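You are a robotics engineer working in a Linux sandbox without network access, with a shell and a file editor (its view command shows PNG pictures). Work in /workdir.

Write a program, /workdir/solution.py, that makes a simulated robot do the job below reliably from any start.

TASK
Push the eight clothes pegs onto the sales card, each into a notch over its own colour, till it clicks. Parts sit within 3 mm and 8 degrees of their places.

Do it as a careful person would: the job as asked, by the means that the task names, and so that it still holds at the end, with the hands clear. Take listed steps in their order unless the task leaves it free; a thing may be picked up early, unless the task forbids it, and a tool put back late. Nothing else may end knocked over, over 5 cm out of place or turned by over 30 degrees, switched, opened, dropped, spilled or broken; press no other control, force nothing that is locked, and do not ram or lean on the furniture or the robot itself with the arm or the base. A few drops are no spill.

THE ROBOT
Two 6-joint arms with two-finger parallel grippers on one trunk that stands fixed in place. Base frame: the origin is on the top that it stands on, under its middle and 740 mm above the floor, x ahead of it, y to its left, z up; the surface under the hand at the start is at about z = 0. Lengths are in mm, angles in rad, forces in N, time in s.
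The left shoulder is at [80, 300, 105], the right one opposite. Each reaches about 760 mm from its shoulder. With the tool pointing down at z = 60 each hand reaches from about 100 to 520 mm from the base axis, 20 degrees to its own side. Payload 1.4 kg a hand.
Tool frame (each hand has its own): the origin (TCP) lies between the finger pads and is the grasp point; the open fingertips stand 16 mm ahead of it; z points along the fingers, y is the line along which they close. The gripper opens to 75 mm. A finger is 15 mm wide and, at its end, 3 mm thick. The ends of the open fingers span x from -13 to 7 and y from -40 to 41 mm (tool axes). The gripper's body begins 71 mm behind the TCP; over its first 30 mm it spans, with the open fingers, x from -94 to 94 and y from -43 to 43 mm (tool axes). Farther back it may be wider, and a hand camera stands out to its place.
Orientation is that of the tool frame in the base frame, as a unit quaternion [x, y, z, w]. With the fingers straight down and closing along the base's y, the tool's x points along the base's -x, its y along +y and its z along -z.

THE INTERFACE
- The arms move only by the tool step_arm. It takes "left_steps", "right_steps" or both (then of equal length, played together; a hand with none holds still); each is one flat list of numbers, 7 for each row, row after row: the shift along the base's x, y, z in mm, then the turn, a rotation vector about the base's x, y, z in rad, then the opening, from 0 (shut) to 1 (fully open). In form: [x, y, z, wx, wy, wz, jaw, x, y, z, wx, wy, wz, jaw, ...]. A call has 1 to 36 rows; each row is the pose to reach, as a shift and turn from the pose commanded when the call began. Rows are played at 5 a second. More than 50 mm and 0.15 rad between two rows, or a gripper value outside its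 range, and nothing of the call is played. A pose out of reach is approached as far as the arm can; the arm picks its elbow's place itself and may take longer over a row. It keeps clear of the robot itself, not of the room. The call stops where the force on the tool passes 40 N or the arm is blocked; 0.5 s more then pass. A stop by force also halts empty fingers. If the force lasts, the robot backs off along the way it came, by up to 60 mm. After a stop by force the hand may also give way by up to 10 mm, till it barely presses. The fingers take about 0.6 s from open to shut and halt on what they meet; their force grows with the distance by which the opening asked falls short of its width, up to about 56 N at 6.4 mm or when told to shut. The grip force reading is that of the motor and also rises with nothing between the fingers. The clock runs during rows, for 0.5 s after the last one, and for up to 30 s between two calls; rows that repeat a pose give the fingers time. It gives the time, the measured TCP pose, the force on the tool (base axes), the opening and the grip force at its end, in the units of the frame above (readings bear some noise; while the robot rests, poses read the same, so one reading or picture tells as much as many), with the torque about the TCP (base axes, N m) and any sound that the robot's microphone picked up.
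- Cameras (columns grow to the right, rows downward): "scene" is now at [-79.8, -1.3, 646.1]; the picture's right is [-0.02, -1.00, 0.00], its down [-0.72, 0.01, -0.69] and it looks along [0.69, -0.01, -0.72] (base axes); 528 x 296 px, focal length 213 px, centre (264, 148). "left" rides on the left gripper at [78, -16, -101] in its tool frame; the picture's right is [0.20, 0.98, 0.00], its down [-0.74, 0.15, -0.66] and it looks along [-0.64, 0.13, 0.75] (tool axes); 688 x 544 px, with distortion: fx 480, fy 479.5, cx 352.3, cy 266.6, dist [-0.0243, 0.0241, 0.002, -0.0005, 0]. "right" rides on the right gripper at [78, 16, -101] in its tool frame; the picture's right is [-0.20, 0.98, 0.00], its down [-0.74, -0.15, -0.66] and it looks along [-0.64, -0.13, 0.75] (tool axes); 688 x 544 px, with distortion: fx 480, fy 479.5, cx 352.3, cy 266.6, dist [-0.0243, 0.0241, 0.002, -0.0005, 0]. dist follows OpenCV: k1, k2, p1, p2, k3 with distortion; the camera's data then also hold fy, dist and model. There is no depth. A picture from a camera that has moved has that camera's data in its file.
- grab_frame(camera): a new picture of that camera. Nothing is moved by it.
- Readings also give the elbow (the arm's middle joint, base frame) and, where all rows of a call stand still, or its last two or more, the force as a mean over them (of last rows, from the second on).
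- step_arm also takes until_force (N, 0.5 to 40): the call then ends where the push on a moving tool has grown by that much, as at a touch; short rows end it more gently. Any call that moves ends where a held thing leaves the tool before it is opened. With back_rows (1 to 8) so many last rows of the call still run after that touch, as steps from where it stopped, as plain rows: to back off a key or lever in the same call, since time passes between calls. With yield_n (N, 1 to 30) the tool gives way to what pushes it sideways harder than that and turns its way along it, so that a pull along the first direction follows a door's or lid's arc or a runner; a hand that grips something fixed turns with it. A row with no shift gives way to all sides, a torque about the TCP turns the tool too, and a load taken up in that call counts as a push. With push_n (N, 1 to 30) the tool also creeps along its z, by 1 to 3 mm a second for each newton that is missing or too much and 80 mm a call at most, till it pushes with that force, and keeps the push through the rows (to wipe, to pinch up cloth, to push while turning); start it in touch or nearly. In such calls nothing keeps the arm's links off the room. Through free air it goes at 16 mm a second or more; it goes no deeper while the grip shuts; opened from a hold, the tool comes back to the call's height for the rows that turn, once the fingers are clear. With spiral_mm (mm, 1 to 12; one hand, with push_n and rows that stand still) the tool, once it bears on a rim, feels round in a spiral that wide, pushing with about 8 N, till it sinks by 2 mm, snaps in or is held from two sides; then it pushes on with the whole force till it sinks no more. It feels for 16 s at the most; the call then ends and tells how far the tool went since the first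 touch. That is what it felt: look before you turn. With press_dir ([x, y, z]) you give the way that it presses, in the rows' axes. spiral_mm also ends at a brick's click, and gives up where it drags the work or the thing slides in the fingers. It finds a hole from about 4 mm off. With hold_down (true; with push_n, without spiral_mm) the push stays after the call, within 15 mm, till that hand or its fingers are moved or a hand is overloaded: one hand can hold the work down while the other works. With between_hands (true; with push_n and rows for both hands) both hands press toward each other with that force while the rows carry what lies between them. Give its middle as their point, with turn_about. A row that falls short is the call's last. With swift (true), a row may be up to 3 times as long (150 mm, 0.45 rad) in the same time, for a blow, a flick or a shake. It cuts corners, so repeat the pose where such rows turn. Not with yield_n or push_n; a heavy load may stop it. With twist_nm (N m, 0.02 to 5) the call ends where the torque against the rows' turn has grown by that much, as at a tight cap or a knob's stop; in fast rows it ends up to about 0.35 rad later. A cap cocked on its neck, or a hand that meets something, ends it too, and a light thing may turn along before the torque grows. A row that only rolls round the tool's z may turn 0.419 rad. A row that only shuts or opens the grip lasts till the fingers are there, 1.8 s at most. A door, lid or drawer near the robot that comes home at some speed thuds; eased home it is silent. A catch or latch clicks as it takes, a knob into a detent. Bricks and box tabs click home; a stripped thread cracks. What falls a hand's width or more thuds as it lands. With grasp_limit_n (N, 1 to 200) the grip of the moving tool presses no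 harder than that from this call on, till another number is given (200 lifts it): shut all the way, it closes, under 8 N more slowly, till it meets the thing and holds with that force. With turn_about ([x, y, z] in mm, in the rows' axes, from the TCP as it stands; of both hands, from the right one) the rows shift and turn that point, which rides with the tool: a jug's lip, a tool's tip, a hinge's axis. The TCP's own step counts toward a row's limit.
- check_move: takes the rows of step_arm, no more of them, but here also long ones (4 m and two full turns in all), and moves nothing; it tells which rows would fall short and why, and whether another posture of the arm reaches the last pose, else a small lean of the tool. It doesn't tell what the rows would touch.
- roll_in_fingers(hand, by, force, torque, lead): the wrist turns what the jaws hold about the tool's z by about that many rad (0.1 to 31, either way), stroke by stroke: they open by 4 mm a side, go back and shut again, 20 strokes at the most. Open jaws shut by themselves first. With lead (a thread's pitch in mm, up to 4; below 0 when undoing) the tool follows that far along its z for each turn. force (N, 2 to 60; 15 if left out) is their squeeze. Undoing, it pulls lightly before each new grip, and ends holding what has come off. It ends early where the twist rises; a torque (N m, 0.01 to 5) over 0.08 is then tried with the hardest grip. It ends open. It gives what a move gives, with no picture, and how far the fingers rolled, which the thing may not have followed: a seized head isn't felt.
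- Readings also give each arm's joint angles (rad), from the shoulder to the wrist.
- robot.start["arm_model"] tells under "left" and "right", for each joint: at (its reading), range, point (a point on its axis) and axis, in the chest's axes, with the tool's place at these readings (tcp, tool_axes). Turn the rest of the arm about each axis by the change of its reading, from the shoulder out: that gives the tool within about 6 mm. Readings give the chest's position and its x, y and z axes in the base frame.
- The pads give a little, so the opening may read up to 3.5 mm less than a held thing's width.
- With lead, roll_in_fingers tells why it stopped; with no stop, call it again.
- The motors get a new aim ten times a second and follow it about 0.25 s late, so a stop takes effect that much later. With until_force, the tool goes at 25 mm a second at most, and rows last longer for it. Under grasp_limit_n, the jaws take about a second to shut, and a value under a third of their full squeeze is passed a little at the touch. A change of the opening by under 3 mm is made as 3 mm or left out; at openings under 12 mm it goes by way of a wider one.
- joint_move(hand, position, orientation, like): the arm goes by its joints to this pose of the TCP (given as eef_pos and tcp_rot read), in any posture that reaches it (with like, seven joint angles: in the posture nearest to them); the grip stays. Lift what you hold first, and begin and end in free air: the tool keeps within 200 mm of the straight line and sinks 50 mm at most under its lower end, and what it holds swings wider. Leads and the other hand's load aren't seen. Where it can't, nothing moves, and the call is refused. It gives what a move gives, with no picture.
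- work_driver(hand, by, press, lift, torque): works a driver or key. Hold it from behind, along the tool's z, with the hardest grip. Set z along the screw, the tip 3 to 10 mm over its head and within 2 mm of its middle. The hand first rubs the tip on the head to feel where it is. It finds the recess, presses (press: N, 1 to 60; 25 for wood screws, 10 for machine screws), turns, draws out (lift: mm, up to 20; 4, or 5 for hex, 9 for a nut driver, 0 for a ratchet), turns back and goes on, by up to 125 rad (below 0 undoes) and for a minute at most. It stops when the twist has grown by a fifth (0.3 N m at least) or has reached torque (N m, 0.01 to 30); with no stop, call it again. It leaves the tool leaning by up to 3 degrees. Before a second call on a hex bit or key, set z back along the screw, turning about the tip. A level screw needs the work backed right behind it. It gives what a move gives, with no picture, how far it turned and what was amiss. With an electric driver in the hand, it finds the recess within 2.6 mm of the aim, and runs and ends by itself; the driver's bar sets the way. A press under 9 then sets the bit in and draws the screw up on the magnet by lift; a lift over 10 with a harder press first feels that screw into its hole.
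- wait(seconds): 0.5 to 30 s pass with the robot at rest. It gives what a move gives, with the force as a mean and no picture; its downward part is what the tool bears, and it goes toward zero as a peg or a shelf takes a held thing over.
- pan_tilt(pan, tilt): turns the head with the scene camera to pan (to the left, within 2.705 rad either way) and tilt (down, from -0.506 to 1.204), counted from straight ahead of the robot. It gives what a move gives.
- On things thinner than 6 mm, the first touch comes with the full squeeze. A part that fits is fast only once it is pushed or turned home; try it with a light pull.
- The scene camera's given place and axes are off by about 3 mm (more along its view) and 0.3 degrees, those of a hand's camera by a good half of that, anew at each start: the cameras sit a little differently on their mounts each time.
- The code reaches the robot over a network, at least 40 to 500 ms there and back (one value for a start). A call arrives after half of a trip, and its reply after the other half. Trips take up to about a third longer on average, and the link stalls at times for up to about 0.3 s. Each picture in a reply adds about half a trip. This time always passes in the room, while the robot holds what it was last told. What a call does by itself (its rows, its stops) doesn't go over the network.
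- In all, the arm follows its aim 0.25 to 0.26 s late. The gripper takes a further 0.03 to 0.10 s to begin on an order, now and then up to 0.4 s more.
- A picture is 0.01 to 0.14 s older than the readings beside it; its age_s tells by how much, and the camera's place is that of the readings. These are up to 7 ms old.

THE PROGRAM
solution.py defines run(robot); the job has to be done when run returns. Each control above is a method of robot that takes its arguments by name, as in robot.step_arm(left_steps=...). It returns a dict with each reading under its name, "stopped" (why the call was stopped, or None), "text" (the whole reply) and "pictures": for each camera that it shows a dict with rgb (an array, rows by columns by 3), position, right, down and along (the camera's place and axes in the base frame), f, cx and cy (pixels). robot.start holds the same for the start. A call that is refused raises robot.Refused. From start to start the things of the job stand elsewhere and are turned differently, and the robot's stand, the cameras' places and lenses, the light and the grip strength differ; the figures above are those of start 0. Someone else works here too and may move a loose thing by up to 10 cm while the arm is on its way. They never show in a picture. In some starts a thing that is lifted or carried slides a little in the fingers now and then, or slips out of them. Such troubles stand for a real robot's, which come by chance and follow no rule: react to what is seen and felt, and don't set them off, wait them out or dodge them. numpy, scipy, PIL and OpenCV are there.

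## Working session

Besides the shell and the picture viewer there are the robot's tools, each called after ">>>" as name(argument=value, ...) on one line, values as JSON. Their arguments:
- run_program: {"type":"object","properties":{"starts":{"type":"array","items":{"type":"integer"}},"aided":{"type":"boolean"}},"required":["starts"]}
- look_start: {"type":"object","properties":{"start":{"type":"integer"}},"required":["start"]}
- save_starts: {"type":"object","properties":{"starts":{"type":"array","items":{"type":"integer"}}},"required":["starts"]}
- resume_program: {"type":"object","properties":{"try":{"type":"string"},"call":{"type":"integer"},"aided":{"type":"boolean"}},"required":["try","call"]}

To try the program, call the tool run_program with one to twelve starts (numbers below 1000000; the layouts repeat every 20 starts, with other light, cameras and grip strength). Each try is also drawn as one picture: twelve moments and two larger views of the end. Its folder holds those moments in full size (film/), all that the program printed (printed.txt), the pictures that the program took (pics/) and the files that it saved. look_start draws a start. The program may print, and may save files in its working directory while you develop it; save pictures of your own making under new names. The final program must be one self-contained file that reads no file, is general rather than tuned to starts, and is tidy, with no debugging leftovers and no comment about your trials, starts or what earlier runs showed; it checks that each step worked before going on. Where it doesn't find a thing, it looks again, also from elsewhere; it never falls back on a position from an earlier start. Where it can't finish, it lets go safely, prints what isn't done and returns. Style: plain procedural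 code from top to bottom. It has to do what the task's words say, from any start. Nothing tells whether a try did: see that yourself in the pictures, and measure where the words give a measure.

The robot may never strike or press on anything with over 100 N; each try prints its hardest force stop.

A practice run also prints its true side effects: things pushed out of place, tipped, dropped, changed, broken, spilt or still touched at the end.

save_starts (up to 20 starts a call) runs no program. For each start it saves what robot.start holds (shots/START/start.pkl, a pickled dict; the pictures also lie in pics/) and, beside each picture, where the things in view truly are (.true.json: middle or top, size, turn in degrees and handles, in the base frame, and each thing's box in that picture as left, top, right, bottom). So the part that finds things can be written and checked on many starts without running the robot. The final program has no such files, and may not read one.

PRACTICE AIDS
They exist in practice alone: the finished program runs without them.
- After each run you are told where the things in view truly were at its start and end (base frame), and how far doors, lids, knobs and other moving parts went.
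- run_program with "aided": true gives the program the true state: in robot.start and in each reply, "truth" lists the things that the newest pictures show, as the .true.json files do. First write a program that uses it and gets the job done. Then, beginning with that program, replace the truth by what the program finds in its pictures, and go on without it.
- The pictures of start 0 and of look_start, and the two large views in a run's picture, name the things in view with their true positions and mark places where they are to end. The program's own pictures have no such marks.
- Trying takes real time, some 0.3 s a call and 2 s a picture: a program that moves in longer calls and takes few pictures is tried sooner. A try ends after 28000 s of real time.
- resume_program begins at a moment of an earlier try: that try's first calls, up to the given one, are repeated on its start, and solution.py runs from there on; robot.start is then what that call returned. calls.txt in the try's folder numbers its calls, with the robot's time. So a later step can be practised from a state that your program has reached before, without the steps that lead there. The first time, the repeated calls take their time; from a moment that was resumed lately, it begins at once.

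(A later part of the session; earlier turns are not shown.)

```bash
cd /workdir; wc solution.py; cat solution.py
```

```text
  998  6160 48268 solution.py
"""Push eight clothes pegs onto the sales card, each into a notch over its own colour.

The head camera finds the card and the pegs. The arms' readings are some millimetres and degrees
off, so each hand camera fits the outlines of the card's patches and of the pegs; these fits teach
a small error model of the arm, and all poses in this file are true poses in the base frame.
"""
import contextlib
import itertools

import cv2
import numpy as np
from scipy.linalg import block_diag
from scipy.spatial import ConvexHull
from scipy.spatial.transform import Rotation

COLOURS = ("red", "yellow", "green", "blue")
WHITE, OTHER, OUTSIDE = 4, -1, -2           # pixel labels beside the four colours
UP = np.array([0.0, 0.0, 1.0])

# The card: its origin is on the table under its middle, x through it away from the robot, y along it.
NOTCH_Y = (3.5 - np.arange(8)) * 27.0
PATCH_WIDTH, PATCH_LOW = 22.0, 54.4
NOTCH_Z, TEETH_Z, HOLDER_Z = 97.0, 104.0, 26.0
CARD_HALF_LENGTH = 112.0

# A peg: its origin is in the middle of its foot, z towards its head, y along its slot.
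PEG_PROFILE = np.array([(5.3, 0), (7.0, 8), (7.6, 32), (6.6, 44), (8, 52), (8, 68.5), (5, 72)])
PEG_HALF_THICKNESS, PEG_LENGTH, SLOT_DEPTH = 6.0, 72.0, 36.0
POCKET_Z, RACK_Z, POCKET_HALF_SIZE = 6.0, 21.0, np.array([7.6, 6.85, 0])
SEAT_Z = NOTCH_Z - SLOT_DEPTH               # height of the foot of a peg that is home

GRIP_POINT = np.array([0.0, 0.0, 64.0])     # where the TCP holds a peg, in the peg's frame
LANE_X = -45.0                              # pegs are carried along this line in front of the card
HOVER_Z = TEETH_Z + 6                       # height of a peg's foot before it is let down
JAW_RANGE = 75.0
FINGER_TIP = 18.0                           # ahead of the TCP
SHOULDER_RADIUS = 77.0                      # the hand's camera has to stay this far from the shoulder
JOINTS = [0, 1, 3, 4, 5, 6]                 # the joints of the arm model that move
STIFFNESS = np.array([80, 80, 80, 10, 10, 10]) * 1000.0     # of these joints, N mm a rad
FLEX = 0.25                                 # the links bend by so many mm a newton, unseen by the readings


class StepFailed(Exception):
    """A step of the job didn't work."""


def require(worked, trouble):
    if not worked:
        raise StepFailed(trouble)


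# ---------------------------------------------------------------- poses

def turn(vector):
    return Rotation.from_rotvec(vector).as_matrix()


def turn_vector(matrix):
    return Rotation.from_matrix(matrix).as_rotvec()


def pose(position, axes=None):
    matrix = np.eye(4)
    matrix[:3, 3] = position
    if axes is not None:
        matrix[:3, :3] = axes
    return matrix


def apply(frame, points):
    return points @ frame[:3, :3].T + frame[:3, 3]


def shifted(frame, shift):
    return pose(shift) @ frame


def nudged(frame, change):
    """The frame turned about its origin by change[:3] and shifted by change[3:]."""
    return pose(frame[:3, 3] + change[3:], turn(change[:3]) @ frame[:3, :3])


def difference(goal, frame):
    """The change that nudges frame into goal."""
    return np.r_[turn_vector(goal[:3, :3] @ frame[:3, :3].T), goal[:3, 3] - frame[:3, 3]]


def spread(degrees, millimetres):
    """Covariance of a pose, from its standard deviations in turn and shift."""
    return np.diag(np.r_[np.radians(np.ones(3) * degrees), np.ones(3) * millimetres] ** 2)


def tool_axes(lean, heading):
    """Fingers down, then leaning their tips by lean degrees towards heading (degrees from x)."""
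    return turn(np.radians([0, 0, heading])) @ turn(np.radians([0, 180 - lean, 0]))


# ---------------------------------------------------------------- the arms

def new_arm(start, name):
    arm = {"name": name, "side": 1 if name == "left" else -1, "model": start["arm_model"][name],
           "chest": pose(start["chest position"], np.array(start["chest axes"]).T),
           "reading": start, "jaw": JAW_RANGE, "parked": False, "held": None, "clicked": False, "failed_picks": []}
    arm["shoulder"] = apply(arm["chest"], np.array(arm["model"]["point"][1]))
    arm["camera"] = apply(np.linalg.inv(read_pose(arm)), np.array(start["pictures"][name]["position"]))
    forget_errors(arm)
    return arm


def forget_errors(arm):
    """Begin the arm's error model afresh; its terms are the columns of error_basis."""
    sizes = np.r_[np.radians([0.5, 1, 1, 1.5, 1.5, 1.5, 1.5, 1.5, 1.5]), 4, 4, 4, np.radians([0.7] * 3), 5, 5]
    arm["error"], arm["error_cov"] = np.zeros(len(sizes)), np.diag(sizes ** 2)


def kinematics(arm, angles):
    """The tool's pose at these joint angles, its Jacobian, and the levers that make the arm sag."""
    model, frame, axes, points = arm["model"], arm["chest"], [], []
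    for joint, angle in zip(JOINTS, angles):
        axis, point = np.array(model["axis"][joint]), np.array(model["point"][joint])
        axes.append(frame[:3, :3] @ axis)
        points.append(apply(frame, point))
        rotation = turn(axis * (angle - model["at"][joint]))
        frame = frame @ pose(point - rotation @ point, rotation)
    tool = frame @ pose(model["tcp"], np.array(model["tool_axes"]).T)
    axes, points = np.array(axes), np.array(points)
    jacobian = np.hstack([axes, np.cross(axes, tool[:3, 3] - points)]).T
    levers = (np.cross(UP, points[5] - points[1:3]) * axes[1:3]).sum(1) / 300
    return tool, jacobian, levers


def joint_angles(arm):
    return np.array(arm["reading"][arm["name"] + "_joint angles"])[JOINTS]


def solve_joints(arm, goal):
    """Joint angles for a pose, and the room (rad) left to their limits and to a straight elbow; below 0 if none."""
    angles, weight = np.array(arm["model"]["at"])[JOINTS], np.r_[200, 200, 200, 1, 1, 1]
    for _ in range(40):
        tool, jacobian, _ = kinematics(arm, angles)
        miss, jacobian = difference(goal, tool) * weight, jacobian * weight[:, None]
        if np.linalg.norm(miss) < 0.5:
            low, high = np.array(arm["model"]["range"])[JOINTS].T
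            return angles, min((angles - low).min(), (high - angles).min(), (angles[2] - 0.5) / 3)
        step = np.linalg.solve(jacobian.T @ jacobian + 50 * np.eye(6), jacobian.T @ miss)
        angles = angles + step * min(1, 0.4 / np.abs(step).max())
    return angles, -1.0


def keeping_wrist(arm, angles, position):
    """These joint angles, with the first three changed to bring the tool to a position close by."""
    for _ in range(3):
        tool, jacobian, _ = kinematics(arm, angles)
        angles = angles + np.r_[np.linalg.solve(jacobian[3:, :3], position - tool[:3, 3]), 0, 0, 0]
    return angles


def in_range(arm, read):
    """This pose, shifted and turned a little if the camera would meet the shoulder or the wrist its limits."""
    away = apply(read, arm["camera"]) - arm["shoulder"]
    read = shifted(read, away * max(0, (SHOULDER_RADIUS + 6) / np.linalg.norm(away) - 1))
    angles, (low, high) = solve_joints(arm, read)[0], np.array(arm["model"]["range"])[JOINTS].T
    allowed = np.r_[angles[:3], np.clip(angles, low + 0.02, high - 0.02)[3:]]
    if np.allclose(angles, allowed):
        return read
    return kinematics(arm, keeping_wrist(arm, allowed, read[:3, 3]))[0]


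def shoulder_gap(arm, path):
    """How far the hand's camera stays off the shoulder on straight lines through these poses."""
    cameras = np.array([apply(tool, arm["camera"]) for tool in path]) - arm["shoulder"]
    return np.linalg.norm(np.linspace(cameras[:-1], cameras[1:], 12), axis=2).min() - SHOULDER_RADIUS


def error_basis(arm, angles):
    """How offsets of the joints and the tool, sag, and a misjudged card each move the tool from its reading."""
    tool, jacobian, levers = kinematics(arm, angles)
    return np.c_[jacobian, block_diag(tool[:3, :3], tool[:3, :3]), jacobian[:, 1:3] * levers,
                 np.r_[UP, np.cross(UP, tool[:3, 3])], np.eye(6)[:, 3:5]]


def read_pose(arm):
    reading, name = arm["reading"], arm["name"]
    return pose(reading[name + "_eef_pos"], Rotation.from_quat(reading[name + "_tcp_rot"]).as_matrix())


def true_pose(arm):
    return nudged(read_pose(arm), error_basis(arm, joint_angles(arm)) @ arm["error"])


def as_read(arm, goal):
    """What the readings say when the tool truly is at goal."""
    read = goal
    for _ in range(2):
        read = nudged(goal, -error_basis(arm, solve_joints(arm, read)[0]) @ arm["error"])
    return read


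def play(robot, arm, changes):
    """One call of step_arm; each change is a turn and shift from the pose now commanded."""
    rows = [float(v) for change in changes for v in (*change[3:], *change[:3], arm["jaw"] / JAW_RANGE)]
    try:
        arm["reading"] = robot.step_arm(**{arm["name"] + "_steps": rows})
    except robot.Refused as refusal:
        raise StepFailed(refusal) from None
    arm["clicked"] |= any(sound in arm["reading"].get("heard", "") for sound in ("snap", "click"))
    return arm["reading"]


def follow(robot, arm, path):
    """Play a path of poses, as they are read."""
    path = [read_pose(arm)] + [in_range(arm, row) for row in path + path[-1:]]
    for first in range(0, len(path) - 1, 36):
        stopped = play(robot, arm, [difference(row, path[first]) for row in path[first + 1:first + 37]])["stopped"]
        require(not stopped, stopped)
    require(np.linalg.norm(difference(path[-1], read_pose(arm))[3:]) < 25, "the arm fell short")


def move(robot, arm, goals, step=25.0):
    """Go through the poses in straight lines, step mm a row."""
    path = [read_pose(arm)]
    for goal in goals:
        begin = path[-1]
        change = difference(as_read(arm, goal), begin)
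        count = int(max(np.linalg.norm(change[3:]) / step, np.linalg.norm(change[:3]) / 0.1)) + 1
        path += [nudged(begin, change * (i + 1) / count) for i in range(count)]
    follow(robot, arm, path[1:])


def swing(robot, arm, goal):
    """Go to a far pose in an arch that keeps off the shoulder; the wrist turns evenly, so it stays in range."""
    first, last = joint_angles(arm), solve_joints(arm, as_read(arm, goal))[0]
    begin, end = (kinematics(arm, angles)[0][:3, 3] - arm["shoulder"] for angles in (first, last))
    nearest = min(200, np.linalg.norm(begin[:2]), np.linalg.norm(end[:2]))
    angles, path = first, [read_pose(arm)]
    for share in (1 - np.cos(np.linspace(0, np.pi, 150)[1:])) / 2:
        point = begin + share * (end - begin) + UP * 120 * np.sqrt(share * (1 - share))
        point[:2] *= max(1, nearest / np.linalg.norm(point[:2]))
        angles = keeping_wrist(arm, np.r_[angles[:3], (first + share * (last - first))[3:]], arm["shoulder"] + point)
        tool = kinematics(arm, angles)[0]
        change = difference(tool, path[-1])
        if np.linalg.norm(change[3:]) > 22 or np.linalg.norm(change[:3]) > 0.08 or share == 1:
            path.append(tool)
    follow(robot, arm, path[1:])


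def settle(robot, arm, goal, within=(0.7, 0.7, 2.0)):
    """Take out what the joints' friction leaves of a move."""
    target = in_range(arm, as_read(arm, goal))
    miss = difference(target, read_pose(arm))
    for _ in range(4):
        if (np.abs(miss[3:]) < within).all() and np.linalg.norm(miss[:3]) < 0.02:
            break
        if np.linalg.norm(miss[3:]) > 8 or np.linalg.norm(miss[:3]) > 0.08:
            move(robot, arm, [goal], step=10)
        else:
            play(robot, arm, [0.8 * miss] * 2)
        miss = difference(target, read_pose(arm))
    require(np.linalg.norm(miss[3:]) < 5 and np.linalg.norm(miss[:3]) < 0.08, "the hand didn't get to its place")


def grip_width(arm):
    return arm["reading"][arm["name"] + "_grip_width"]


def set_jaw(robot, arm, opening):
    arm["jaw"] = opening
    play(robot, arm, [np.zeros(6)] * 4)


# ---------------------------------------------------------------- pictures

def take_picture(robot, camera):
    picture = dict(robot.grab_frame(camera=camera)["pictures"][camera])
    axes = np.array([picture["right"], picture["down"], picture["along"]]).T
    picture["pose"] = pose(picture["position"], Rotation.from_matrix(axes).as_matrix())
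    picture["image"] = np.asarray(picture["rgb"], np.float32)
    picture["labels"] = colour_labels(cv2.GaussianBlur(picture["image"], (0, 0), 0.7))
    return picture


def colour_labels(image, palest_yellow=0.55):
    hue, saturation, value = cv2.split(cv2.cvtColor(image / 255, cv2.COLOR_RGB2HSV))
    labels = np.full(hue.shape, OTHER, np.int8)
    labels[(saturation < 0.35) & (value > 0.45)] = WHITE
    labels[((hue < 20) | (hue > 335)) & (saturation > 0.45) & (value > 0.16)] = 0
    # Yellow is told from the racks' wood by a few degrees of hue, whatever the camera's colour cast.
    tint = hue - 8 * (saturation - 0.6)
    wood = tint[(np.abs(tint - 33) < 6) & (np.abs(saturation - 0.55) < 0.15) & (value > 0.3)]
    limit = np.median(np.r_[wood, np.full(300, 34.5)]) + 5
    labels[(tint > limit) & (hue < 66) & (saturation > palest_yellow) & (value > 0.25)] = 1
    labels[(hue > 85) & (hue < 170) & (saturation > 0.4) & (value > 0.15)] = 2
    labels[(hue > 190) & (hue < 240) & (saturation > 0.45) & (value > 0.2)] = 3
    return labels


def project(picture, camera, points):
    local = (points - camera[:3, 3]) @ camera[:3, :3]
    depth = np.maximum(local[..., 2], 1.0)
    x, y = local[..., 0] / depth, local[..., 1] / depth
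    k1, k2, p1, p2, k3 = picture.get("dist", np.zeros(5))
    r2 = np.minimum(x * x + y * y, 2.0)
    gain = 1 + r2 * (k1 + r2 * (k2 + r2 * k3))
    u = x * gain + 2 * p1 * x * y + p2 * (r2 + 2 * x * x)
    v = y * gain + 2 * p2 * x * y + p1 * (r2 + 2 * y * y)
    return np.stack([picture["f"] * u + picture["cx"], picture.get("fy", picture["f"]) * v + picture["cy"]], -1)


def lookup(table, pixels):
    u, v = np.rint(pixels[..., 0]).astype(int), np.rint(pixels[..., 1]).astype(int)
    height, width = table.shape
    inside = (u >= 0) & (v >= 0) & (u < width) & (v < height)
    return np.where(inside, table[v.clip(0, height - 1), u.clip(0, width - 1)], OUTSIDE)


def sample(picture, pixels):
    pixels = pixels.astype(np.float32)
    return cv2.remap(picture["image"], pixels[..., 0], pixels[..., 1], cv2.INTER_LINEAR,
                     borderMode=cv2.BORDER_REPLICATE)


# ---------------------------------------------------------------- the view from the head

def colour_spots(picture, height):
    """The coloured spots of the head's picture, drawn onto the level plane at this height (2 mm a cell)."""
    x, y = np.meshgrid(np.arange(20.0, 560, 2), np.arange(-620.0, 620, 2), indexing="ij")
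    points = np.stack([x, y, np.full(x.shape, height)], -1)
    pixels = project(picture, picture["pose"], points)
    labels = colour_labels(sample(picture, pixels), palest_yellow=0.68)
    labels[lookup(picture["labels"], pixels) == OUTSIDE] = OUTSIDE
    spots = []
    for colour in range(4):
        mask = cv2.morphologyEx(np.uint8(labels == colour), cv2.MORPH_OPEN, np.ones((3, 3), np.uint8))
        count, parts = cv2.connectedComponents(mask)
< truncated lines 337-681 >
        room = min(0.16, shoulder_gap(arm, way) / 200)
        for tool in way[::-1]:
            if room > 0 and room - cost > best[0]:
                room = min(room, solve_joints(arm, tool)[1])
        if room > 0 and room - cost > best[0]:
            best = (room - cost, grip)
    return best


def choose(arms, bench, notch):
    """Share the pegs of this notch's colour out among its free notches; gives peg, arm and grip for this one."""
    card = bench["card"]
    pegs = [peg for peg in bench["loose"] if peg["colour"] == card["colours"][notch]]
    notches = [notch] + [other for other, colour in enumerate(card["colours"])
                         if colour == card["colours"][notch] and other != notch and other not in bench["placed"]]
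    ways = {}
    for (i, peg), place in itertools.product(enumerate(pegs), notches):
        ways[i, place] = max(((*best_grip(arm, card, peg, place), arm) for arm in arms), key=lambda way: way[0])
    orders = itertools.permutations(range(len(pegs)), min(len(pegs), len(notches)))
    order = max(orders, key=lambda order: sorted(ways[pair][0] for pair in zip(order, notches)))
    if order and ways[order[0], notch][1] is not None:
        _, grip, arm = ways[order[0], notch]
        return pegs[order[0]], arm, grip
    return None


# ---------------------------------------------------------------- the steps of the job

def park(robot, arm):
    """Swing the arm out to its side, clear of the work, the other arm and the head's view."""
    if not arm["parked"]:
        swing(robot, arm, pose([230, 540 * arm["side"], 180], tool_axes(20, 58 * arm["side"])))
        arm["parked"] = True


def survey(robot, arms, bench):
    """Find the card and the pegs that aren't on it, turning the head elsewhere while something is missing."""
    for arm in arms:
        park(robot, arm)
        forget_errors(arm)
    bench["loose"] = []
    for pan, tilt, least_area in ((0, 1.0, 250), (0, 0.8, 200), (0.4, 1.1, 150), (-0.4, 1.1, 120), (0, 0.55, 100)):
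        robot.pan_tilt(pan=pan, tilt=tilt)
        picture = take_picture(robot, "scene")
        bench["card"] = bench["card"] or find_card(picture)
        for peg in find_pegs(picture, bench["card"], least_area) if bench["card"] else []:
            if all(np.linalg.norm(peg["pose"][:3, 3] - known["pose"][:3, 3]) > 28 for known in bench["loose"]):
                bench["loose"].append(peg)
        if len(bench["loose"]) + len(bench["placed"]) >= len(NOTCH_Y):
            break
    require(bench["card"], "the card isn't in sight")


def scene(bench):
    return [bench["card"], *bench["loose"], *bench["placed"].values()]


def neighbours(bench, peg):
    return [other for other in bench["loose"] if np.linalg.norm(other["pose"][:3, 3] - peg["pose"][:3, 3]) < 140]


def look_at_card(picture, arm, bench, reach):
    seen = look(picture, arm, [bench["card"]], scene(bench), reach)
    if seen:
        bench["card"]["cov"] = spread((0.01, 0.15, 0.01), 0.01)
    return seen


def learn_errors(robot, arm, bench, notch, grip):
    """Teach the arm's error model by a first look at the card, from farther back if need be."""
    for back, reach in ((10, 24), (35, 32)):
        swing(robot, arm, on_card(bench["card"], LANE_X - back, NOTCH_Y[notch], HOVER_Z) @ grip)
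        if look_at_card(take_picture(robot, arm["name"]), arm, bench, reach):
            return
    raise StepFailed("the hand's camera doesn't show the card")


def look_at_peg(robot, arm, bench, peg, grip, height, reach):
    """From so high above the grip, fit the peg and its neighbours. Tells whether the peg was seen."""
    goal = shifted(peg["pose"] @ grip, height * UP)
    move(robot, arm, [goal], step=12)
    settle(robot, arm, goal, within=(2, 2, 3))
    near = neighbours(bench, peg)
    look(take_picture(robot, arm["name"]), arm, near, scene(bench), reach)
    for other in filter(fits_well, near):
        other["cov"] = spread((0.7, 0.7, 1.5), (1.5, 1.5, 0.3))
    return fits_well(peg)


def pick(robot, arm, bench, peg, grip):
    """Take a peg by its head, still in its pocket."""
    width, above = 2 * (PEG_HALF_THICKNESS if closes_across(grip) else PEG_PROFILE[:, 0].max()), clearance(grip)
    arm["jaw"] = width + 20
    swing(robot, arm, shifted(peg["pose"] @ grip, (above + 5) * UP))
    for views in ([(above, 20), (0, 4)], [(above + 30, 30), (above, 12), (0, 4)]):
        seen = all(look_at_peg(robot, arm, bench, peg, grip, *view) for view in views)
        if seen:
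            break
    require(seen, "the hand's camera doesn't show the peg")
    settle(robot, arm, peg["pose"] @ grip)
    held = np.linalg.inv(true_pose(arm)) @ peg["pose"]
    set_jaw(robot, arm, 0)
    require(width - 3.5 < grip_width(arm) < width + 1.5, "the fingers didn't close on the peg")
    arm["held"] = {"colour": peg["colour"], "pose": held, "expected": held, "slid": 0.0, "astride": False}
    arm["clicked"] = False
    bench["loose"] = [other for other in bench["loose"] if other is not peg]


def carrying(arm, place):
    """The tool's pose that puts the held peg at this place."""
    return place @ np.linalg.inv(arm["held"]["pose"])


def foot_in(arm, frame):
    """Where the held peg's foot is in this frame."""
    return (np.linalg.inv(frame) @ true_pose(arm) @ arm["held"]["pose"])[:3, 3]


def carry(robot, arm, bench, way):
    """Lift the held peg and take it along its way, looking on the way at how it sits in the fingers."""
    for places, step in ((way[:1], 8), (way[1:-1], 25)):
        move(robot, arm, [carrying(arm, place) for place in places], step)
        check_held(take_picture(robot, arm["name"]), arm, scene(bench))
    move(robot, arm, [carrying(arm, way[-1])])


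def look_with_peg(robot, arm, bench, reach):
    """Look at the held peg and at the card. Tells whether the card was seen."""
    require(grip_width(arm) > PEG_HALF_THICKNESS, "the peg slipped out of the fingers")
    picture = take_picture(robot, arm["name"])
    check_held(picture, arm, scene(bench))
    return look_at_card(picture, arm, bench, reach)


def line_up(robot, arm, bench, x, y):
    """Bring the held peg over its notch, by what the hand's camera shows of both."""
    place = on_card(bench["card"], x, y, HOVER_Z)
    move(robot, arm, [carrying(arm, place)], step=8)
    for _ in range(3):
        settle(robot, arm, carrying(arm, place))
        look_with_peg(robot, arm, bench, 4)
        miss = foot_in(arm, bench["card"]["pose"]) - [x, y, HOVER_Z]
        if np.abs(miss[:2]).max() < 1.0:
            return
    settle(robot, arm, carrying(arm, place))


def press(robot, arm, frame, rim, seat, most):
    """Push the held peg straight down in steps, till it clicks or bears most newtons; then take the load off.

    The joints are springs, so each is told to go beyond its place by what its share of the load needs.
    Tells whether the peg has entered, that is, began to bear between the heights rim and seat of the frame.
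    """
    aim = command = read_pose(arm)
    line = foot_in(arm, frame)
    seat -= arm["held"]["slid"]             # a peg that has slid down in the fingers may slide back

    def push(height, load):
        nonlocal command
        angles = solve_joints(arm, shifted(aim, UP * (height - aim[2, 3])))[0]
        levers = kinematics(arm, angles)[1][5]
        change = difference(kinematics(arm, angles - load * levers / STIFFNESS)[0], command)
        command = nudged(command, change)
        count = int(max(np.linalg.norm(change[3:]) / 15, np.linalg.norm(change[:3]) / 0.05)) + 2
        play(robot, arm, [change * min(1, (i + 1) / count) for i in range(count + 2)])
        return load + (read_pose(arm)[2, 3] - height) / (levers ** 2 / STIFFNESS).sum()

    give = (kinematics(arm, joint_angles(arm))[1][5] ** 2 / STIFFNESS).sum()      # mm a newton
    load, bearing = 0.0, []
    for _ in range(40):
        load = max(0.0, push(read_pose(arm)[2, 3] - np.clip(3 * give, 5, 8), load))
        reading, foot = arm["reading"], foot_in(arm, frame) + load * FLEX * UP
        felt = reading.get(arm["name"] + "_mean force", reading[arm["name"] + "_force"])[2]
        if load > 6 and foot[2] < rim - 7:
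            bearing.append(foot[2])
        missed = (load > 5 and foot[2] > rim - 5) or foot[2] < seat - 8
        if arm["clicked"] or reading["stopped"] or missed or max(load, felt - 3) > most:
            break
        if load < 8:
            aim = shifted(aim, frame[:3, :3] @ ((line - foot) * [0.6 * (foot[2] > rim), 0.6, 0]))
    if not reading["stopped"]:
        push(read_pose(arm)[2, 3] + load * FLEX, 0)
    return arm["clicked"] or bool(bearing) and bearing[0] > seat - 1


def put_on_card(robot, arm, bench, notch):
    """From in front of its notch, set the held peg astride the card and push it till it clicks.

    A peg that is astride isn't pulled up again, since the card would come out of its holder with it.
    """
    card, y = bench["card"], NOTCH_Y[notch]
    card["cov"] = spread((0.01, 1, 0.01), 0.01)
    if not look_with_peg(robot, arm, bench, 16):
        move(robot, arm, [carrying(arm, on_card(card, LANE_X - 25, y, HOVER_Z))], step=10)
        require(look_with_peg(robot, arm, bench, 20), "the hand's camera doesn't show the card")
    move(robot, arm, [carrying(arm, on_card(card, -20, y, HOVER_Z))], step=10)
    look_with_peg(robot, arm, bench, 4)
    for aside in (1, 3.5, -1.5, 1, 6, -4, 2, -0.5, 4.5, -2.5):
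        line_up(robot, arm, bench, aside, y)
        arm["held"]["astride"] = press(robot, arm, card["pose"], NOTCH_Z, SEAT_Z, 26)
        if arm["held"]["astride"]:
            break
        move(robot, arm, [shifted(true_pose(arm), UP * (HOVER_Z + 4 - foot_in(arm, card["pose"])[2]))], step=6)
    require(arm["held"]["astride"], "the peg doesn't go onto the card")
    for along in (0, 3, -3):
        if not arm["clicked"]:
            look_with_peg(robot, arm, bench, 6)
            slide = y + along - foot_in(arm, card["pose"])[1]
            move(robot, arm, [shifted(true_pose(arm), card["pose"][:3, 1] * np.clip(slide, -7, 7))], step=2)
            press(robot, arm, card["pose"], NOTCH_Z, SEAT_Z, 33)


def let_go(robot, arm, head):
    """Open just enough to pass between the neighbours, and draw the fingers up over a head that is so high."""
    set_jaw(robot, arm, grip_width(arm) + 5.5)
    arm["held"] = None
    move(robot, arm, [shifted(true_pose(arm), UP * max(0, head + FINGER_TIP + 8 - true_pose(arm)[2, 3]))], step=6)


def leave_on_card(robot, arm, bench, notch):
    """Let go of the peg on the card, step back, and look whether it stands in its place."""
    card, place = bench["card"], on_card(bench["card"], 0, NOTCH_Y[notch], SEAT_Z)
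    peg = bench["placed"][notch] = {"colour": arm["held"]["colour"], "pose": place}
    let_go(robot, arm, max(foot_in(arm, card["pose"])[2], SEAT_Z) + PEG_LENGTH)
    peg["home"] = arm["clicked"]
    arm["jaw"] = 60
    move(robot, arm, [shifted(true_pose(arm), card["pose"][:3, 0] * LANE_X)], step=15)
    picture = take_picture(robot, arm["name"])
    card["cov"] = spread((0.01, 1, 0.01), 0.01)
    look_at_card(picture, arm, bench, 10)
    peg.update(cov=spread(1, (0.5, 1, 5)), floor=TEETH_Z)
    mount = np.linalg.inv(read_pose(arm)) @ picture["pose"]
    fit(picture, true_pose(arm), spread(1e-3, 1e-3), mount, [peg], scene(bench) + fingers(arm, true_pose(arm)))
    miss = difference(peg["pose"], place)
    if fits_well(peg):
        peg["home"] &= (np.abs(miss[3:]) < (3, 3, 6)).all()
    else:
        peg["pose"] = place


def put_back(robot, arm, bench, peg, way):
    """Carry the held peg back along its way, and feel for its pocket."""
    foot = foot_in(arm, np.eye(4))
    nearest = np.argmin([np.linalg.norm(place[:2, 3] - foot[:2]) for place in way])
    move(robot, arm, [shifted(true_pose(arm), UP * max(0, way[nearest][2, 3] - foot[2]))], step=8)
    move(robot, arm, [carrying(arm, place) for place in way[nearest::-1]], step=15)
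    picture = take_picture(robot, arm["name"])
    check_held(picture, arm, scene(bench))
    look(picture, arm, neighbours(bench, peg), scene(bench), 6)
    for x, y in sorted(itertools.product((0, 3, -3), 1.3 * np.arange(-3, 4)), key=np.linalg.norm):
        settle(robot, arm, carrying(arm, shifted(peg["pose"], [x, y, RACK_Z - POCKET_Z + 6])))
        if press(robot, arm, peg["pose"], RACK_Z - POCKET_Z, -4, 8):
            break
    let_go(robot, arm, RACK_Z + PEG_LENGTH)


def fill_notch(robot, arms, bench, notch):
    """Fetch a peg for this notch and push it on. Whatever goes wrong, the hand ends empty and clear."""
    card, choice = bench["card"], choose(arms, bench, notch)
    if not choice:
        print(f"Notch {notch + 1}: no {COLOURS[card['colours'][notch]]} peg is in sight and within reach")
        return
    peg, arm, grip = choice
    for other in arms:
        if other is not arm:
            park(robot, other)
    arm["parked"] = False
    try:
        if not arm["error"].any():
            learn_errors(robot, arm, bench, notch, grip)
        pick(robot, arm, bench, peg, grip)
        carry(robot, arm, bench, carry_path(card, peg, notch, grip))
        put_on_card(robot, arm, bench, notch)
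    except StepFailed as trouble:
        print(f"Notch {notch + 1}: {trouble}")
        arm["failed_picks"].append(peg["pose"] @ grip)
    if not arm["held"] or grip_width(arm) < PEG_HALF_THICKNESS:
        let_go(robot, arm, SEAT_Z + PEG_LENGTH)
    elif arm["held"]["astride"]:
        leave_on_card(robot, arm, bench, notch)
    else:
        put_back(robot, arm, bench, peg, carry_path(card, peg, notch, grip))


def fill_card(robot, arms, bench):
    """Work through the notches colour by colour. After a failure, look at everything anew and try again."""
    for arm in arms:
        x, y, z = read_pose(arm)[:3, 3]
        move(robot, arm, [pose([x - 30, y, max(z, 165)], tool_axes(12, 0))])
    survey(robot, arms, bench)
    for notch in np.argsort(bench["card"]["colours"], kind="stable"):
        for _ in range(3):
            fill_notch(robot, arms, bench, notch)
            if notch in bench["placed"]:
                break
            survey(robot, arms, bench)
    for arm in arms:
        park(robot, arm)


def set_down(robot, arm):
    """Lower the held peg onto what lies under it, and let go."""
    with contextlib.suppress(StepFailed):
        press(robot, arm, np.eye(4), 0, 0, 8)
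        let_go(robot, arm, foot_in(arm, np.eye(4))[2] + PEG_LENGTH)


def run(robot):
    arms = [new_arm(robot.start, name) for name in ("left", "right")]
    bench = {"card": None, "loose": [], "placed": {}}
    try:
        fill_card(robot, arms, bench)
    except StepFailed as trouble:
        print("Can't go on:", trouble)
        for arm in arms:
            if arm["held"]:
                set_down(robot, arm)
    undone = [notch + 1 for notch in range(len(NOTCH_Y)) if not bench["placed"].get(notch, {}).get("home")]
    print(f"Not done: notches {undone}, counted from the left." if undone else "All eight pegs have clicked home.")
```

>>> run_program(starts=[600020,611041,622062,633083,644104,655125,666146,677167,688188,699209,710230,721251])

```text
start 600020: the program ran to its end; ended at 463 s after 326 calls; force stops 0; side effects: none; picture: runs/034_start600020/film.png
truly, at the start (base frame, mm): clothes peg middle [240.0, 234.0, 42.0], turned -90.0 degrees; clothes peg middle [240.0, -192.0, 42.0], turned -90.0 degrees; clothes peg middle [240.0, 318.0, 42.0], turned -90.0 degrees; clothes peg middle [240.0, -318.0, 42.0], turned -90.0 degrees; clothes peg middle [240.0, 276.0, 42.0], turned -90.0 degrees; clothes peg middle [240.0, 192.0, 42.0], turned -90.0 degrees; clothes peg middle [240.0, -276.0, 42.0], turned -90.0 degrees; clothes peg middle [240.0, -234.0, 42.0], turned -90.0 degrees; leaflet middle [538.0, -126.0, 133.0], turned -82.0 degrees; sales card carton middle [630.0, -520.0, 70.0], turned -93.0 degrees; sales card middle [260.0, 0.0, 55.0], turned -90.0 degrees
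truly, at the end (base frame, mm): clothes peg middle [262.0, 96.0, 97.0], turned -90.0 degrees; clothes peg middle [262.0, -68.0, 97.0], turned -89.0 degrees; clothes peg middle [262.0, 42.0, 97.0], turned -90.0 degrees; clothes peg middle [263.0, -13.0, 97.0], turned -90.0 degrees; clothes peg middle [262.0, 15.0, 97.0], turned -89.0 degrees; clothes peg middle [262.0, -40.0, 97.0], turned -89.0 degrees; clothes peg middle [262.0, 68.0, 97.0], turned -90.0 degrees; clothes peg middle [262.0, -93.0, 97.0], turned -90.0 degrees; sales card carton middle [630.0, -520.0, 70.0], turned -93.0 degrees
All eight pegs have clicked home.

start 611041: the program ran to its end; ended at 572 s after 338 calls; force stops 0; side effects: none; picture: runs/034_start611041/film.png
truly, at the start (base frame, mm): clothes peg middle [290.0, 234.0, 42.0], turned -90.0 degrees; clothes peg middle [290.0, -192.0, 42.0], turned -90.0 degrees; clothes peg middle [290.0, 318.0, 42.0], turned -90.0 degrees; clothes peg middle [290.0, -318.0, 42.0], turned -90.0 degrees; clothes peg middle [290.0, 276.0, 42.0], turned -90.0 degrees; clothes peg middle [290.0, 192.0, 42.0], turned -90.0 degrees; clothes peg middle [290.0, -276.0, 42.0], turned -90.0 degrees; clothes peg middle [290.0, -234.0, 42.0], turned -90.0 degrees; leaflet middle [508.0, 26.0, 133.0], turned -100.0 degrees; sales card middle [310.0, 0.0, 55.0], turned -90.0 degrees; sales card carton middle [680.0, -520.0, 70.0], turned -93.0 degrees
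truly, at the end (base frame, mm): clothes peg middle [310.0, 95.0, 97.0], turned -90.0 degrees; clothes peg middle [311.0, 68.0, 97.0], turned -91.0 degrees; clothes peg middle [311.0, 41.0, 97.0], turned -91.0 degrees; clothes peg middle [311.0, -13.0, 97.0], turned -88.0 degrees; clothes peg middle [311.0, 13.0, 97.0], turned -91.0 degrees; clothes peg middle [311.0, -41.0, 97.0], turned -91.0 degrees; clothes peg middle [311.0, -67.0, 97.0], turned -89.0 degrees; clothes peg middle [311.0, -95.0, 97.0], turned -90.0 degrees
All eight pegs have clicked home.

start 622062: the program ran to its end; ended at 487 s after 321 calls; force stops 0; side effects: none; picture: runs/034_start622062/film.png
truly, at the start (base frame, mm): clothes peg middle [190.0, 134.0, 42.0], turned -90.0 degrees; clothes peg middle [190.0, -292.0, 42.0], turned -90.0 degrees; clothes peg middle [190.0, 218.0, 42.0], turned -90.0 degrees; clothes peg middle [190.0, 176.0, 42.0], turned -90.0 degrees; clothes peg middle [190.0, 92.0, 42.0], turned -90.0 degrees; clothes peg middle [190.0, -376.0, 42.0], turned -90.0 degrees; clothes peg middle [190.0, -334.0, 42.0], turned -90.0 degrees; leaflet middle [403.0, -240.0, 133.0], turned -81.0 degrees; sales card middle [210.0, -100.0, 55.0], turned -90.0 degrees; sales card carton middle [580.0, -620.0, 70.0], turned -93.0 degrees
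truly, at the end (base frame, mm): clothes peg middle [209.0, -195.0, 97.0], turned -90.0 degrees; clothes peg middle [209.0, -167.0, 97.0], turned -90.0 degrees; clothes peg middle [209.0, -59.0, 97.0], turned -91.0 degrees; clothes peg middle [209.0, -114.0, 97.0], turned -89.0 degrees; clothes peg middle [209.0, -86.0, 97.0], turned -90.0 degrees; clothes peg middle [209.0, -140.0, 97.0], turned -89.0 degrees; clothes peg middle [209.0, -33.0, 97.0], turned -90.0 degrees; clothes peg middle [209.0, -5.0, 97.0], turned -90.0 degrees; leaflet middle [403.0, -240.0, 133.0], turned -81.0 degrees; sales card carton middle [580.0, -620.0, 70.0], turned -93.0 degrees
All eight pegs have clicked home.

start 633083: the program ran to its end; ended at 446 s after 317 calls; force stops 0; side effects: none; picture: runs/034_start633083/film.png
truly, at the start (base frame, mm): clothes peg middle [290.0, 184.0, 42.0], turned -90.0 degrees; clothes peg middle [290.0, -242.0, 42.0], turned -90.0 degrees; clothes peg middle [290.0, 268.0, 42.0], turned -90.0 degrees; clothes peg middle [290.0, -368.0, 42.0], turned -90.0 degrees; clothes peg middle [290.0, 226.0, 42.0], turned -90.0 degrees; clothes peg middle [290.0, 142.0, 42.0], turned -90.0 degrees; clothes peg middle [290.0, -326.0, 42.0], turned -90.0 degrees; clothes peg middle [290.0, -284.0, 42.0], turned -90.0 degrees; leaflet middle [605.0, -189.0, 133.0], turned -80.0 degrees; sales card middle [310.0, -50.0, 55.0], turned -90.0 degrees; sales card carton middle [680.0, -570.0, 70.0], turned -93.0 degrees
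truly, at the end (base frame, mm): clothes peg middle [310.0, 45.0, 97.0], turned -90.0 degrees; clothes peg middle [310.0, 17.0, 97.0], turned -89.0 degrees; clothes peg middle [310.0, -9.0, 97.0], turned -90.0 degrees; clothes peg middle [310.0, -63.0, 97.0], turned -89.0 degrees; clothes peg middle [310.0, -37.0, 97.0], turned -91.0 degrees; clothes peg middle [310.0, -91.0, 97.0], turned -90.0 degrees; clothes peg middle [310.0, -117.0, 97.0], turned -89.0 degrees; clothes peg middle [310.0, -144.0, 97.0], turned -90.0 degrees
All eight pegs have clicked home.

start 644104: the program ran to its end; ended at 534 s after 314 calls; force stops 0; side effects: none; picture: runs/034_start644104/film.png
truly, at the start (base frame, mm): clothes peg middle [290.0, 184.0, 42.0], turned -90.0 degrees; clothes peg middle [290.0, -242.0, 42.0], turned -90.0 degrees; clothes peg middle [290.0, 268.0, 42.0], turned -90.0 degrees; clothes peg middle [290.0, -368.0, 42.0], turned -90.0 degrees; clothes peg middle [290.0, 226.0, 42.0], turned -90.0 degrees; clothes peg middle [290.0, 142.0, 42.0], turned -90.0 degrees; clothes peg middle [290.0, -326.0, 42.0], turned -90.0 degrees; clothes peg middle [290.0, -284.0, 42.0], turned -90.0 degrees; leaflet middle [567.0, -160.0, 133.0], turned -97.0 degrees; sales card middle [310.0, -50.0, 55.0], turned -90.0 degrees; sales card carton middle [680.0, -570.0, 70.0], turned -93.0 degrees
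truly, at the end (base frame, mm): clothes peg middle [310.0, 45.0, 97.0], turned -90.0 degrees; clothes peg middle [310.0, 17.0, 97.0], turned -90.0 degrees; clothes peg middle [310.0, -9.0, 97.0], turned -90.0 degrees; clothes peg middle [310.0, -64.0, 97.0], turned -89.0 degrees; clothes peg middle [310.0, -36.0, 97.0], turned -92.0 degrees; clothes peg middle [310.0, -90.0, 97.0], turned -90.0 degrees; clothes peg middle [310.0, -118.0, 97.0], turned -89.0 degrees; clothes peg middle [310.0, -145.0, 97.0], turned -90.0 degrees
All eight pegs have clicked home.

start 655125: the program ran to its end; ended at 433 s after 320 calls; force stops 0; side effects: none; picture: runs/034_start655125/film.png
truly, at the start (base frame, mm): clothes peg middle [290.0, 234.0, 42.0], turned -90.0 degrees; clothes peg middle [290.0, -192.0, 42.0], turned -90.0 degrees; clothes peg middle [290.0, 318.0, 42.0], turned -90.0 degrees; clothes peg middle [290.0, -318.0, 42.0], turned -90.0 degrees; clothes peg middle [290.0, 276.0, 42.0], turned -90.0 degrees; clothes peg middle [290.0, 192.0, 42.0], turned -90.0 degrees; clothes peg middle [290.0, -276.0, 42.0], turned -90.0 degrees; clothes peg middle [290.0, -234.0, 42.0], turned -90.0 degrees; sales card middle [310.0, 0.0, 55.0], turned -90.0 degrees; leaflet middle [606.0, -20.0, 133.0], turned -105.0 degrees; sales card carton middle [680.0, -520.0, 70.0], turned -93.0 degrees
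truly, at the end (base frame, mm): clothes peg middle [308.0, 95.0, 97.0], turned -91.0 degrees; clothes peg middle [308.0, 68.0, 97.0], turned -91.0 degrees; clothes peg middle [308.0, 41.0, 97.0], turned -90.0 degrees; clothes peg middle [307.0, -14.0, 97.0], turned -89.0 degrees; clothes peg middle [308.0, 14.0, 97.0], turned -91.0 degrees; clothes peg middle [308.0, -40.0, 97.0], turned -92.0 degrees; clothes peg middle [308.0, -69.0, 97.0], turned -90.0 degrees; clothes peg middle [308.0, -95.0, 97.0], turned -89.0 degrees
All eight pegs have clicked home.

start 666146: the program ran to its end; ended at 443 s after 315 calls; force stops 0; side effects: none; picture: runs/034_start666146/film.png
truly, at the start (base frame, mm): clothes peg middle [240.0, 184.0, 42.0], turned -90.0 degrees; clothes peg middle [240.0, -242.0, 42.0], turned -90.0 degrees; clothes peg middle [240.0, 268.0, 42.0], turned -90.0 degrees; clothes peg middle [240.0, -368.0, 42.0], turned -90.0 degrees; clothes peg middle [240.0, 226.0, 42.0], turned -90.0 degrees; clothes peg middle [240.0, 142.0, 42.0], turned -90.0 degrees; clothes peg middle [240.0, -326.0, 42.0], turned -90.0 degrees; clothes peg middle [240.0, -284.0, 42.0], turned -90.0 degrees; leaflet middle [499.0, 39.0, 133.0], turned -104.0 degrees; sales card middle [260.0, -50.0, 55.0], turned -90.0 degrees; sales card carton middle [630.0, -570.0, 70.0], turned -93.0 degrees
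truly, at the end (base frame, mm): clothes peg middle [262.0, 46.0, 97.0], turned -90.0 degrees; clothes peg middle [262.0, 18.0, 97.0], turned -91.0 degrees; clothes peg middle [262.0, -90.0, 97.0], turned -89.0 degrees; clothes peg middle [262.0, -63.0, 97.0], turned -88.0 degrees; clothes peg middle [262.0, -36.0, 97.0], turned -91.0 degrees; clothes peg middle [262.0, -9.0, 97.0], turned -91.0 degrees; clothes peg middle [262.0, -118.0, 97.0], turned -90.0 degrees; clothes peg middle [262.0, -144.0, 97.0], turned -90.0 degrees; sales card carton middle [630.0, -570.0, 70.0], turned -93.0 degrees
All eight pegs have clicked home.

start 677167: the program ran to its end; ended at 486 s after 317 calls; force stops 0; side effects: none; picture: runs/034_start677167/film.png
truly, at the start (base frame, mm): clothes peg middle [240.0, 234.0, 42.0], turned -90.0 degrees; clothes peg middle [240.0, -192.0, 42.0], turned -90.0 degrees; clothes peg middle [240.0, 318.0, 42.0], turned -90.0 degrees; clothes peg middle [240.0, -318.0, 42.0], turned -90.0 degrees; clothes peg middle [240.0, 276.0, 42.0], turned -90.0 degrees; clothes peg middle [240.0, 192.0, 42.0], turned -90.0 degrees; clothes peg middle [240.0, -276.0, 42.0], turned -90.0 degrees; clothes peg middle [240.0, -234.0, 42.0], turned -90.0 degrees; leaflet middle [436.0, 58.0, 133.0], turned -99.0 degrees; sales card middle [260.0, 0.0, 55.0], turned -90.0 degrees; sales card carton middle [630.0, -520.0, 70.0], turned -93.0 degrees
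truly, at the end (base frame, mm): clothes peg middle [260.0, 96.0, 97.0], turned -90.0 degrees; clothes peg middle [260.0, -67.0, 97.0], turned -88.0 degrees; clothes peg middle [260.0, -39.0, 97.0], turned -90.0 degrees; clothes peg middle [260.0, -13.0, 97.0], turned -90.0 degrees; clothes peg middle [260.0, 14.0, 97.0], turned -90.0 degrees; clothes peg middle [260.0, 41.0, 97.0], turned -91.0 degrees; clothes peg middle [260.0, 69.0, 97.0], turned -91.0 degrees; clothes peg middle [260.0, -95.0, 97.0], turned -89.0 degrees; sales card carton middle [630.0, -520.0, 70.0], turned -93.0 degrees
All eight pegs have clicked home.

start 688188: the program ran to its end; ended at 535 s after 313 calls; force stops 0; side effects: none; picture: runs/034_start688188/film.png
truly, at the start (base frame, mm): clothes peg middle [290.0, 134.0, 42.0], turned -90.0 degrees; clothes peg middle [290.0, -292.0, 42.0], turned -90.0 degrees; clothes peg middle [290.0, 218.0, 42.0], turned -90.0 degrees; clothes peg middle [290.0, 176.0, 42.0], turned -90.0 degrees; clothes peg middle [290.0, 92.0, 42.0], turned -90.0 degrees; clothes peg middle [290.0, -376.0, 42.0], turned -90.0 degrees; clothes peg middle [290.0, -334.0, 42.0], turned -90.0 degrees; sales card middle [310.0, -100.0, 55.0], turned -90.0 degrees; leaflet middle [518.0, -88.0, 133.0], turned -86.0 degrees; sales card carton middle [680.0, -620.0, 70.0], turned -93.0 degrees
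truly, at the end (base frame, mm): clothes peg middle [310.0, -5.0, 97.0], turned -90.0 degrees; clothes peg middle [310.0, -33.0, 97.0], turned -90.0 degrees; clothes peg middle [310.0, -60.0, 97.0], turned -90.0 degrees; clothes peg middle [310.0, -114.0, 97.0], turned -88.0 degrees; clothes peg middle [310.0, -88.0, 97.0], turned -90.0 degrees; clothes peg middle [310.0, -142.0, 97.0], turned -89.0 degrees; clothes peg middle [310.0, -168.0, 97.0], turned -89.0 degrees; clothes peg middle [310.0, -194.0, 97.0], turned -90.0 degrees
All eight pegs have clicked home.

start 699209: the program ran to its end; ended at 461 s after 317 calls; force stops 0; side effects: none; picture: runs/034_start699209/film.png
truly, at the start (base frame, mm): clothes peg middle [190.0, 134.0, 42.0], turned -90.0 degrees; clothes peg middle [190.0, -292.0, 42.0], turned -90.0 degrees; clothes peg middle [190.0, 218.0, 42.0], turned -90.0 degrees; clothes peg middle [190.0, 176.0, 42.0], turned -90.0 degrees; clothes peg middle [190.0, 92.0, 42.0], turned -90.0 degrees; clothes peg middle [190.0, -376.0, 42.0], turned -90.0 degrees; clothes peg middle [190.0, -334.0, 42.0], turned -90.0 degrees; leaflet middle [492.0, 7.0, 133.0], turned -78.0 degrees; sales card carton middle [580.0, -620.0, 70.0], turned -93.0 degrees; sales card middle [210.0, -100.0, 55.0], turned -90.0 degrees
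truly, at the end (base frame, mm): clothes peg middle [212.0, -196.0, 97.0], turned -89.0 degrees; clothes peg middle [212.0, -167.0, 98.0], turned -90.0 degrees; clothes peg middle [212.0, -59.0, 97.0], turned -91.0 degrees; clothes peg middle [212.0, -114.0, 97.0], turned -89.0 degrees; clothes peg middle [212.0, -87.0, 97.0], turned -91.0 degrees; clothes peg middle [212.0, -141.0, 97.0], turned -90.0 degrees; clothes peg middle [212.0, -34.0, 97.0], turned -91.0 degrees; clothes peg middle [212.0, -5.0, 97.0], turned -90.0 degrees; sales card carton middle [580.0, -620.0, 70.0], turned -93.0 degrees
All eight pegs have clicked home.

start 710230: the program ran to its end; ended at 581 s after 339 calls; force stops 0; side effects: none; picture: runs/034_start710230/film.png
truly, at the start (base frame, mm): clothes peg middle [290.0, 84.0, 42.0], turned -90.0 degrees; clothes peg middle [290.0, -342.0, 42.0], turned -90.0 degrees; clothes peg middle [290.0, 168.0, 42.0], turned -90.0 degrees; clothes peg middle [290.0, 126.0, 42.0], turned -90.0 degrees; clothes peg middle [290.0, 42.0, 42.0], turned -90.0 degrees; clothes peg middle [290.0, -384.0, 42.0], turned -90.0 degrees; sales card middle [310.0, -150.0, 55.0], turned -90.0 degrees; leaflet middle [588.0, -141.0, 133.0], turned -82.0 degrees
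truly, at the end (base frame, mm): clothes peg middle [308.0, -55.0, 97.0], turned -90.0 degrees; clothes peg middle [308.0, -81.0, 97.0], turned -89.0 degrees; clothes peg middle [308.0, -109.0, 97.0], turned -90.0 degrees; clothes peg middle [308.0, -135.0, 97.0], turned -89.0 degrees; clothes peg middle [307.0, -163.0, 97.0], turned -91.0 degrees; clothes peg middle [308.0, -191.0, 97.0], turned -89.0 degrees; clothes peg middle [308.0, -217.0, 97.0], turned -89.0 degrees; clothes peg middle [308.0, -243.0, 97.0], turned -90.0 degrees; sales card middle [309.0, -150.0, 55.0], turned -90.0 degrees
All eight pegs have clicked home.

start 721251: the program ran to its end; ended at 577 s after 346 calls; force stops 0; side effects: none; picture: runs/034_start721251/film.png
truly, at the start (base frame, mm): clothes peg middle [290.0, 234.0, 42.0], turned -90.0 degrees; clothes peg middle [290.0, -192.0, 42.0], turned -90.0 degrees; clothes peg middle [290.0, 318.0, 42.0], turned -90.0 degrees; clothes peg middle [290.0, -318.0, 42.0], turned -90.0 degrees; clothes peg middle [290.0, 276.0, 42.0], turned -90.0 degrees; clothes peg middle [290.0, 192.0, 42.0], turned -90.0 degrees; clothes peg middle [290.0, -276.0, 42.0], turned -90.0 degrees; clothes peg middle [290.0, -234.0, 42.0], turned -90.0 degrees; leaflet middle [531.0, -36.0, 133.0], turned -80.0 degrees; sales card middle [310.0, 0.0, 55.0], turned -90.0 degrees; sales card carton middle [680.0, -520.0, 70.0], turned -93.0 degrees
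truly, at the end (base frame, mm): clothes peg middle [308.0, 96.0, 97.0], turned -90.0 degrees; clothes peg middle [308.0, 68.0, 97.0], turned -91.0 degrees; clothes peg middle [308.0, 42.0, 97.0], turned -90.0 degrees; clothes peg middle [308.0, -14.0, 97.0], turned -90.0 degrees; clothes peg middle [308.0, 15.0, 97.0], turned -92.0 degrees; clothes peg middle [308.0, -40.0, 97.0], turned -92.0 degrees; clothes peg middle [308.0, -67.0, 97.0], turned -90.0 degrees; clothes peg middle [308.0, -94.0, 97.0], turned -90.0 degrees
All eight pegs have clicked home.
```

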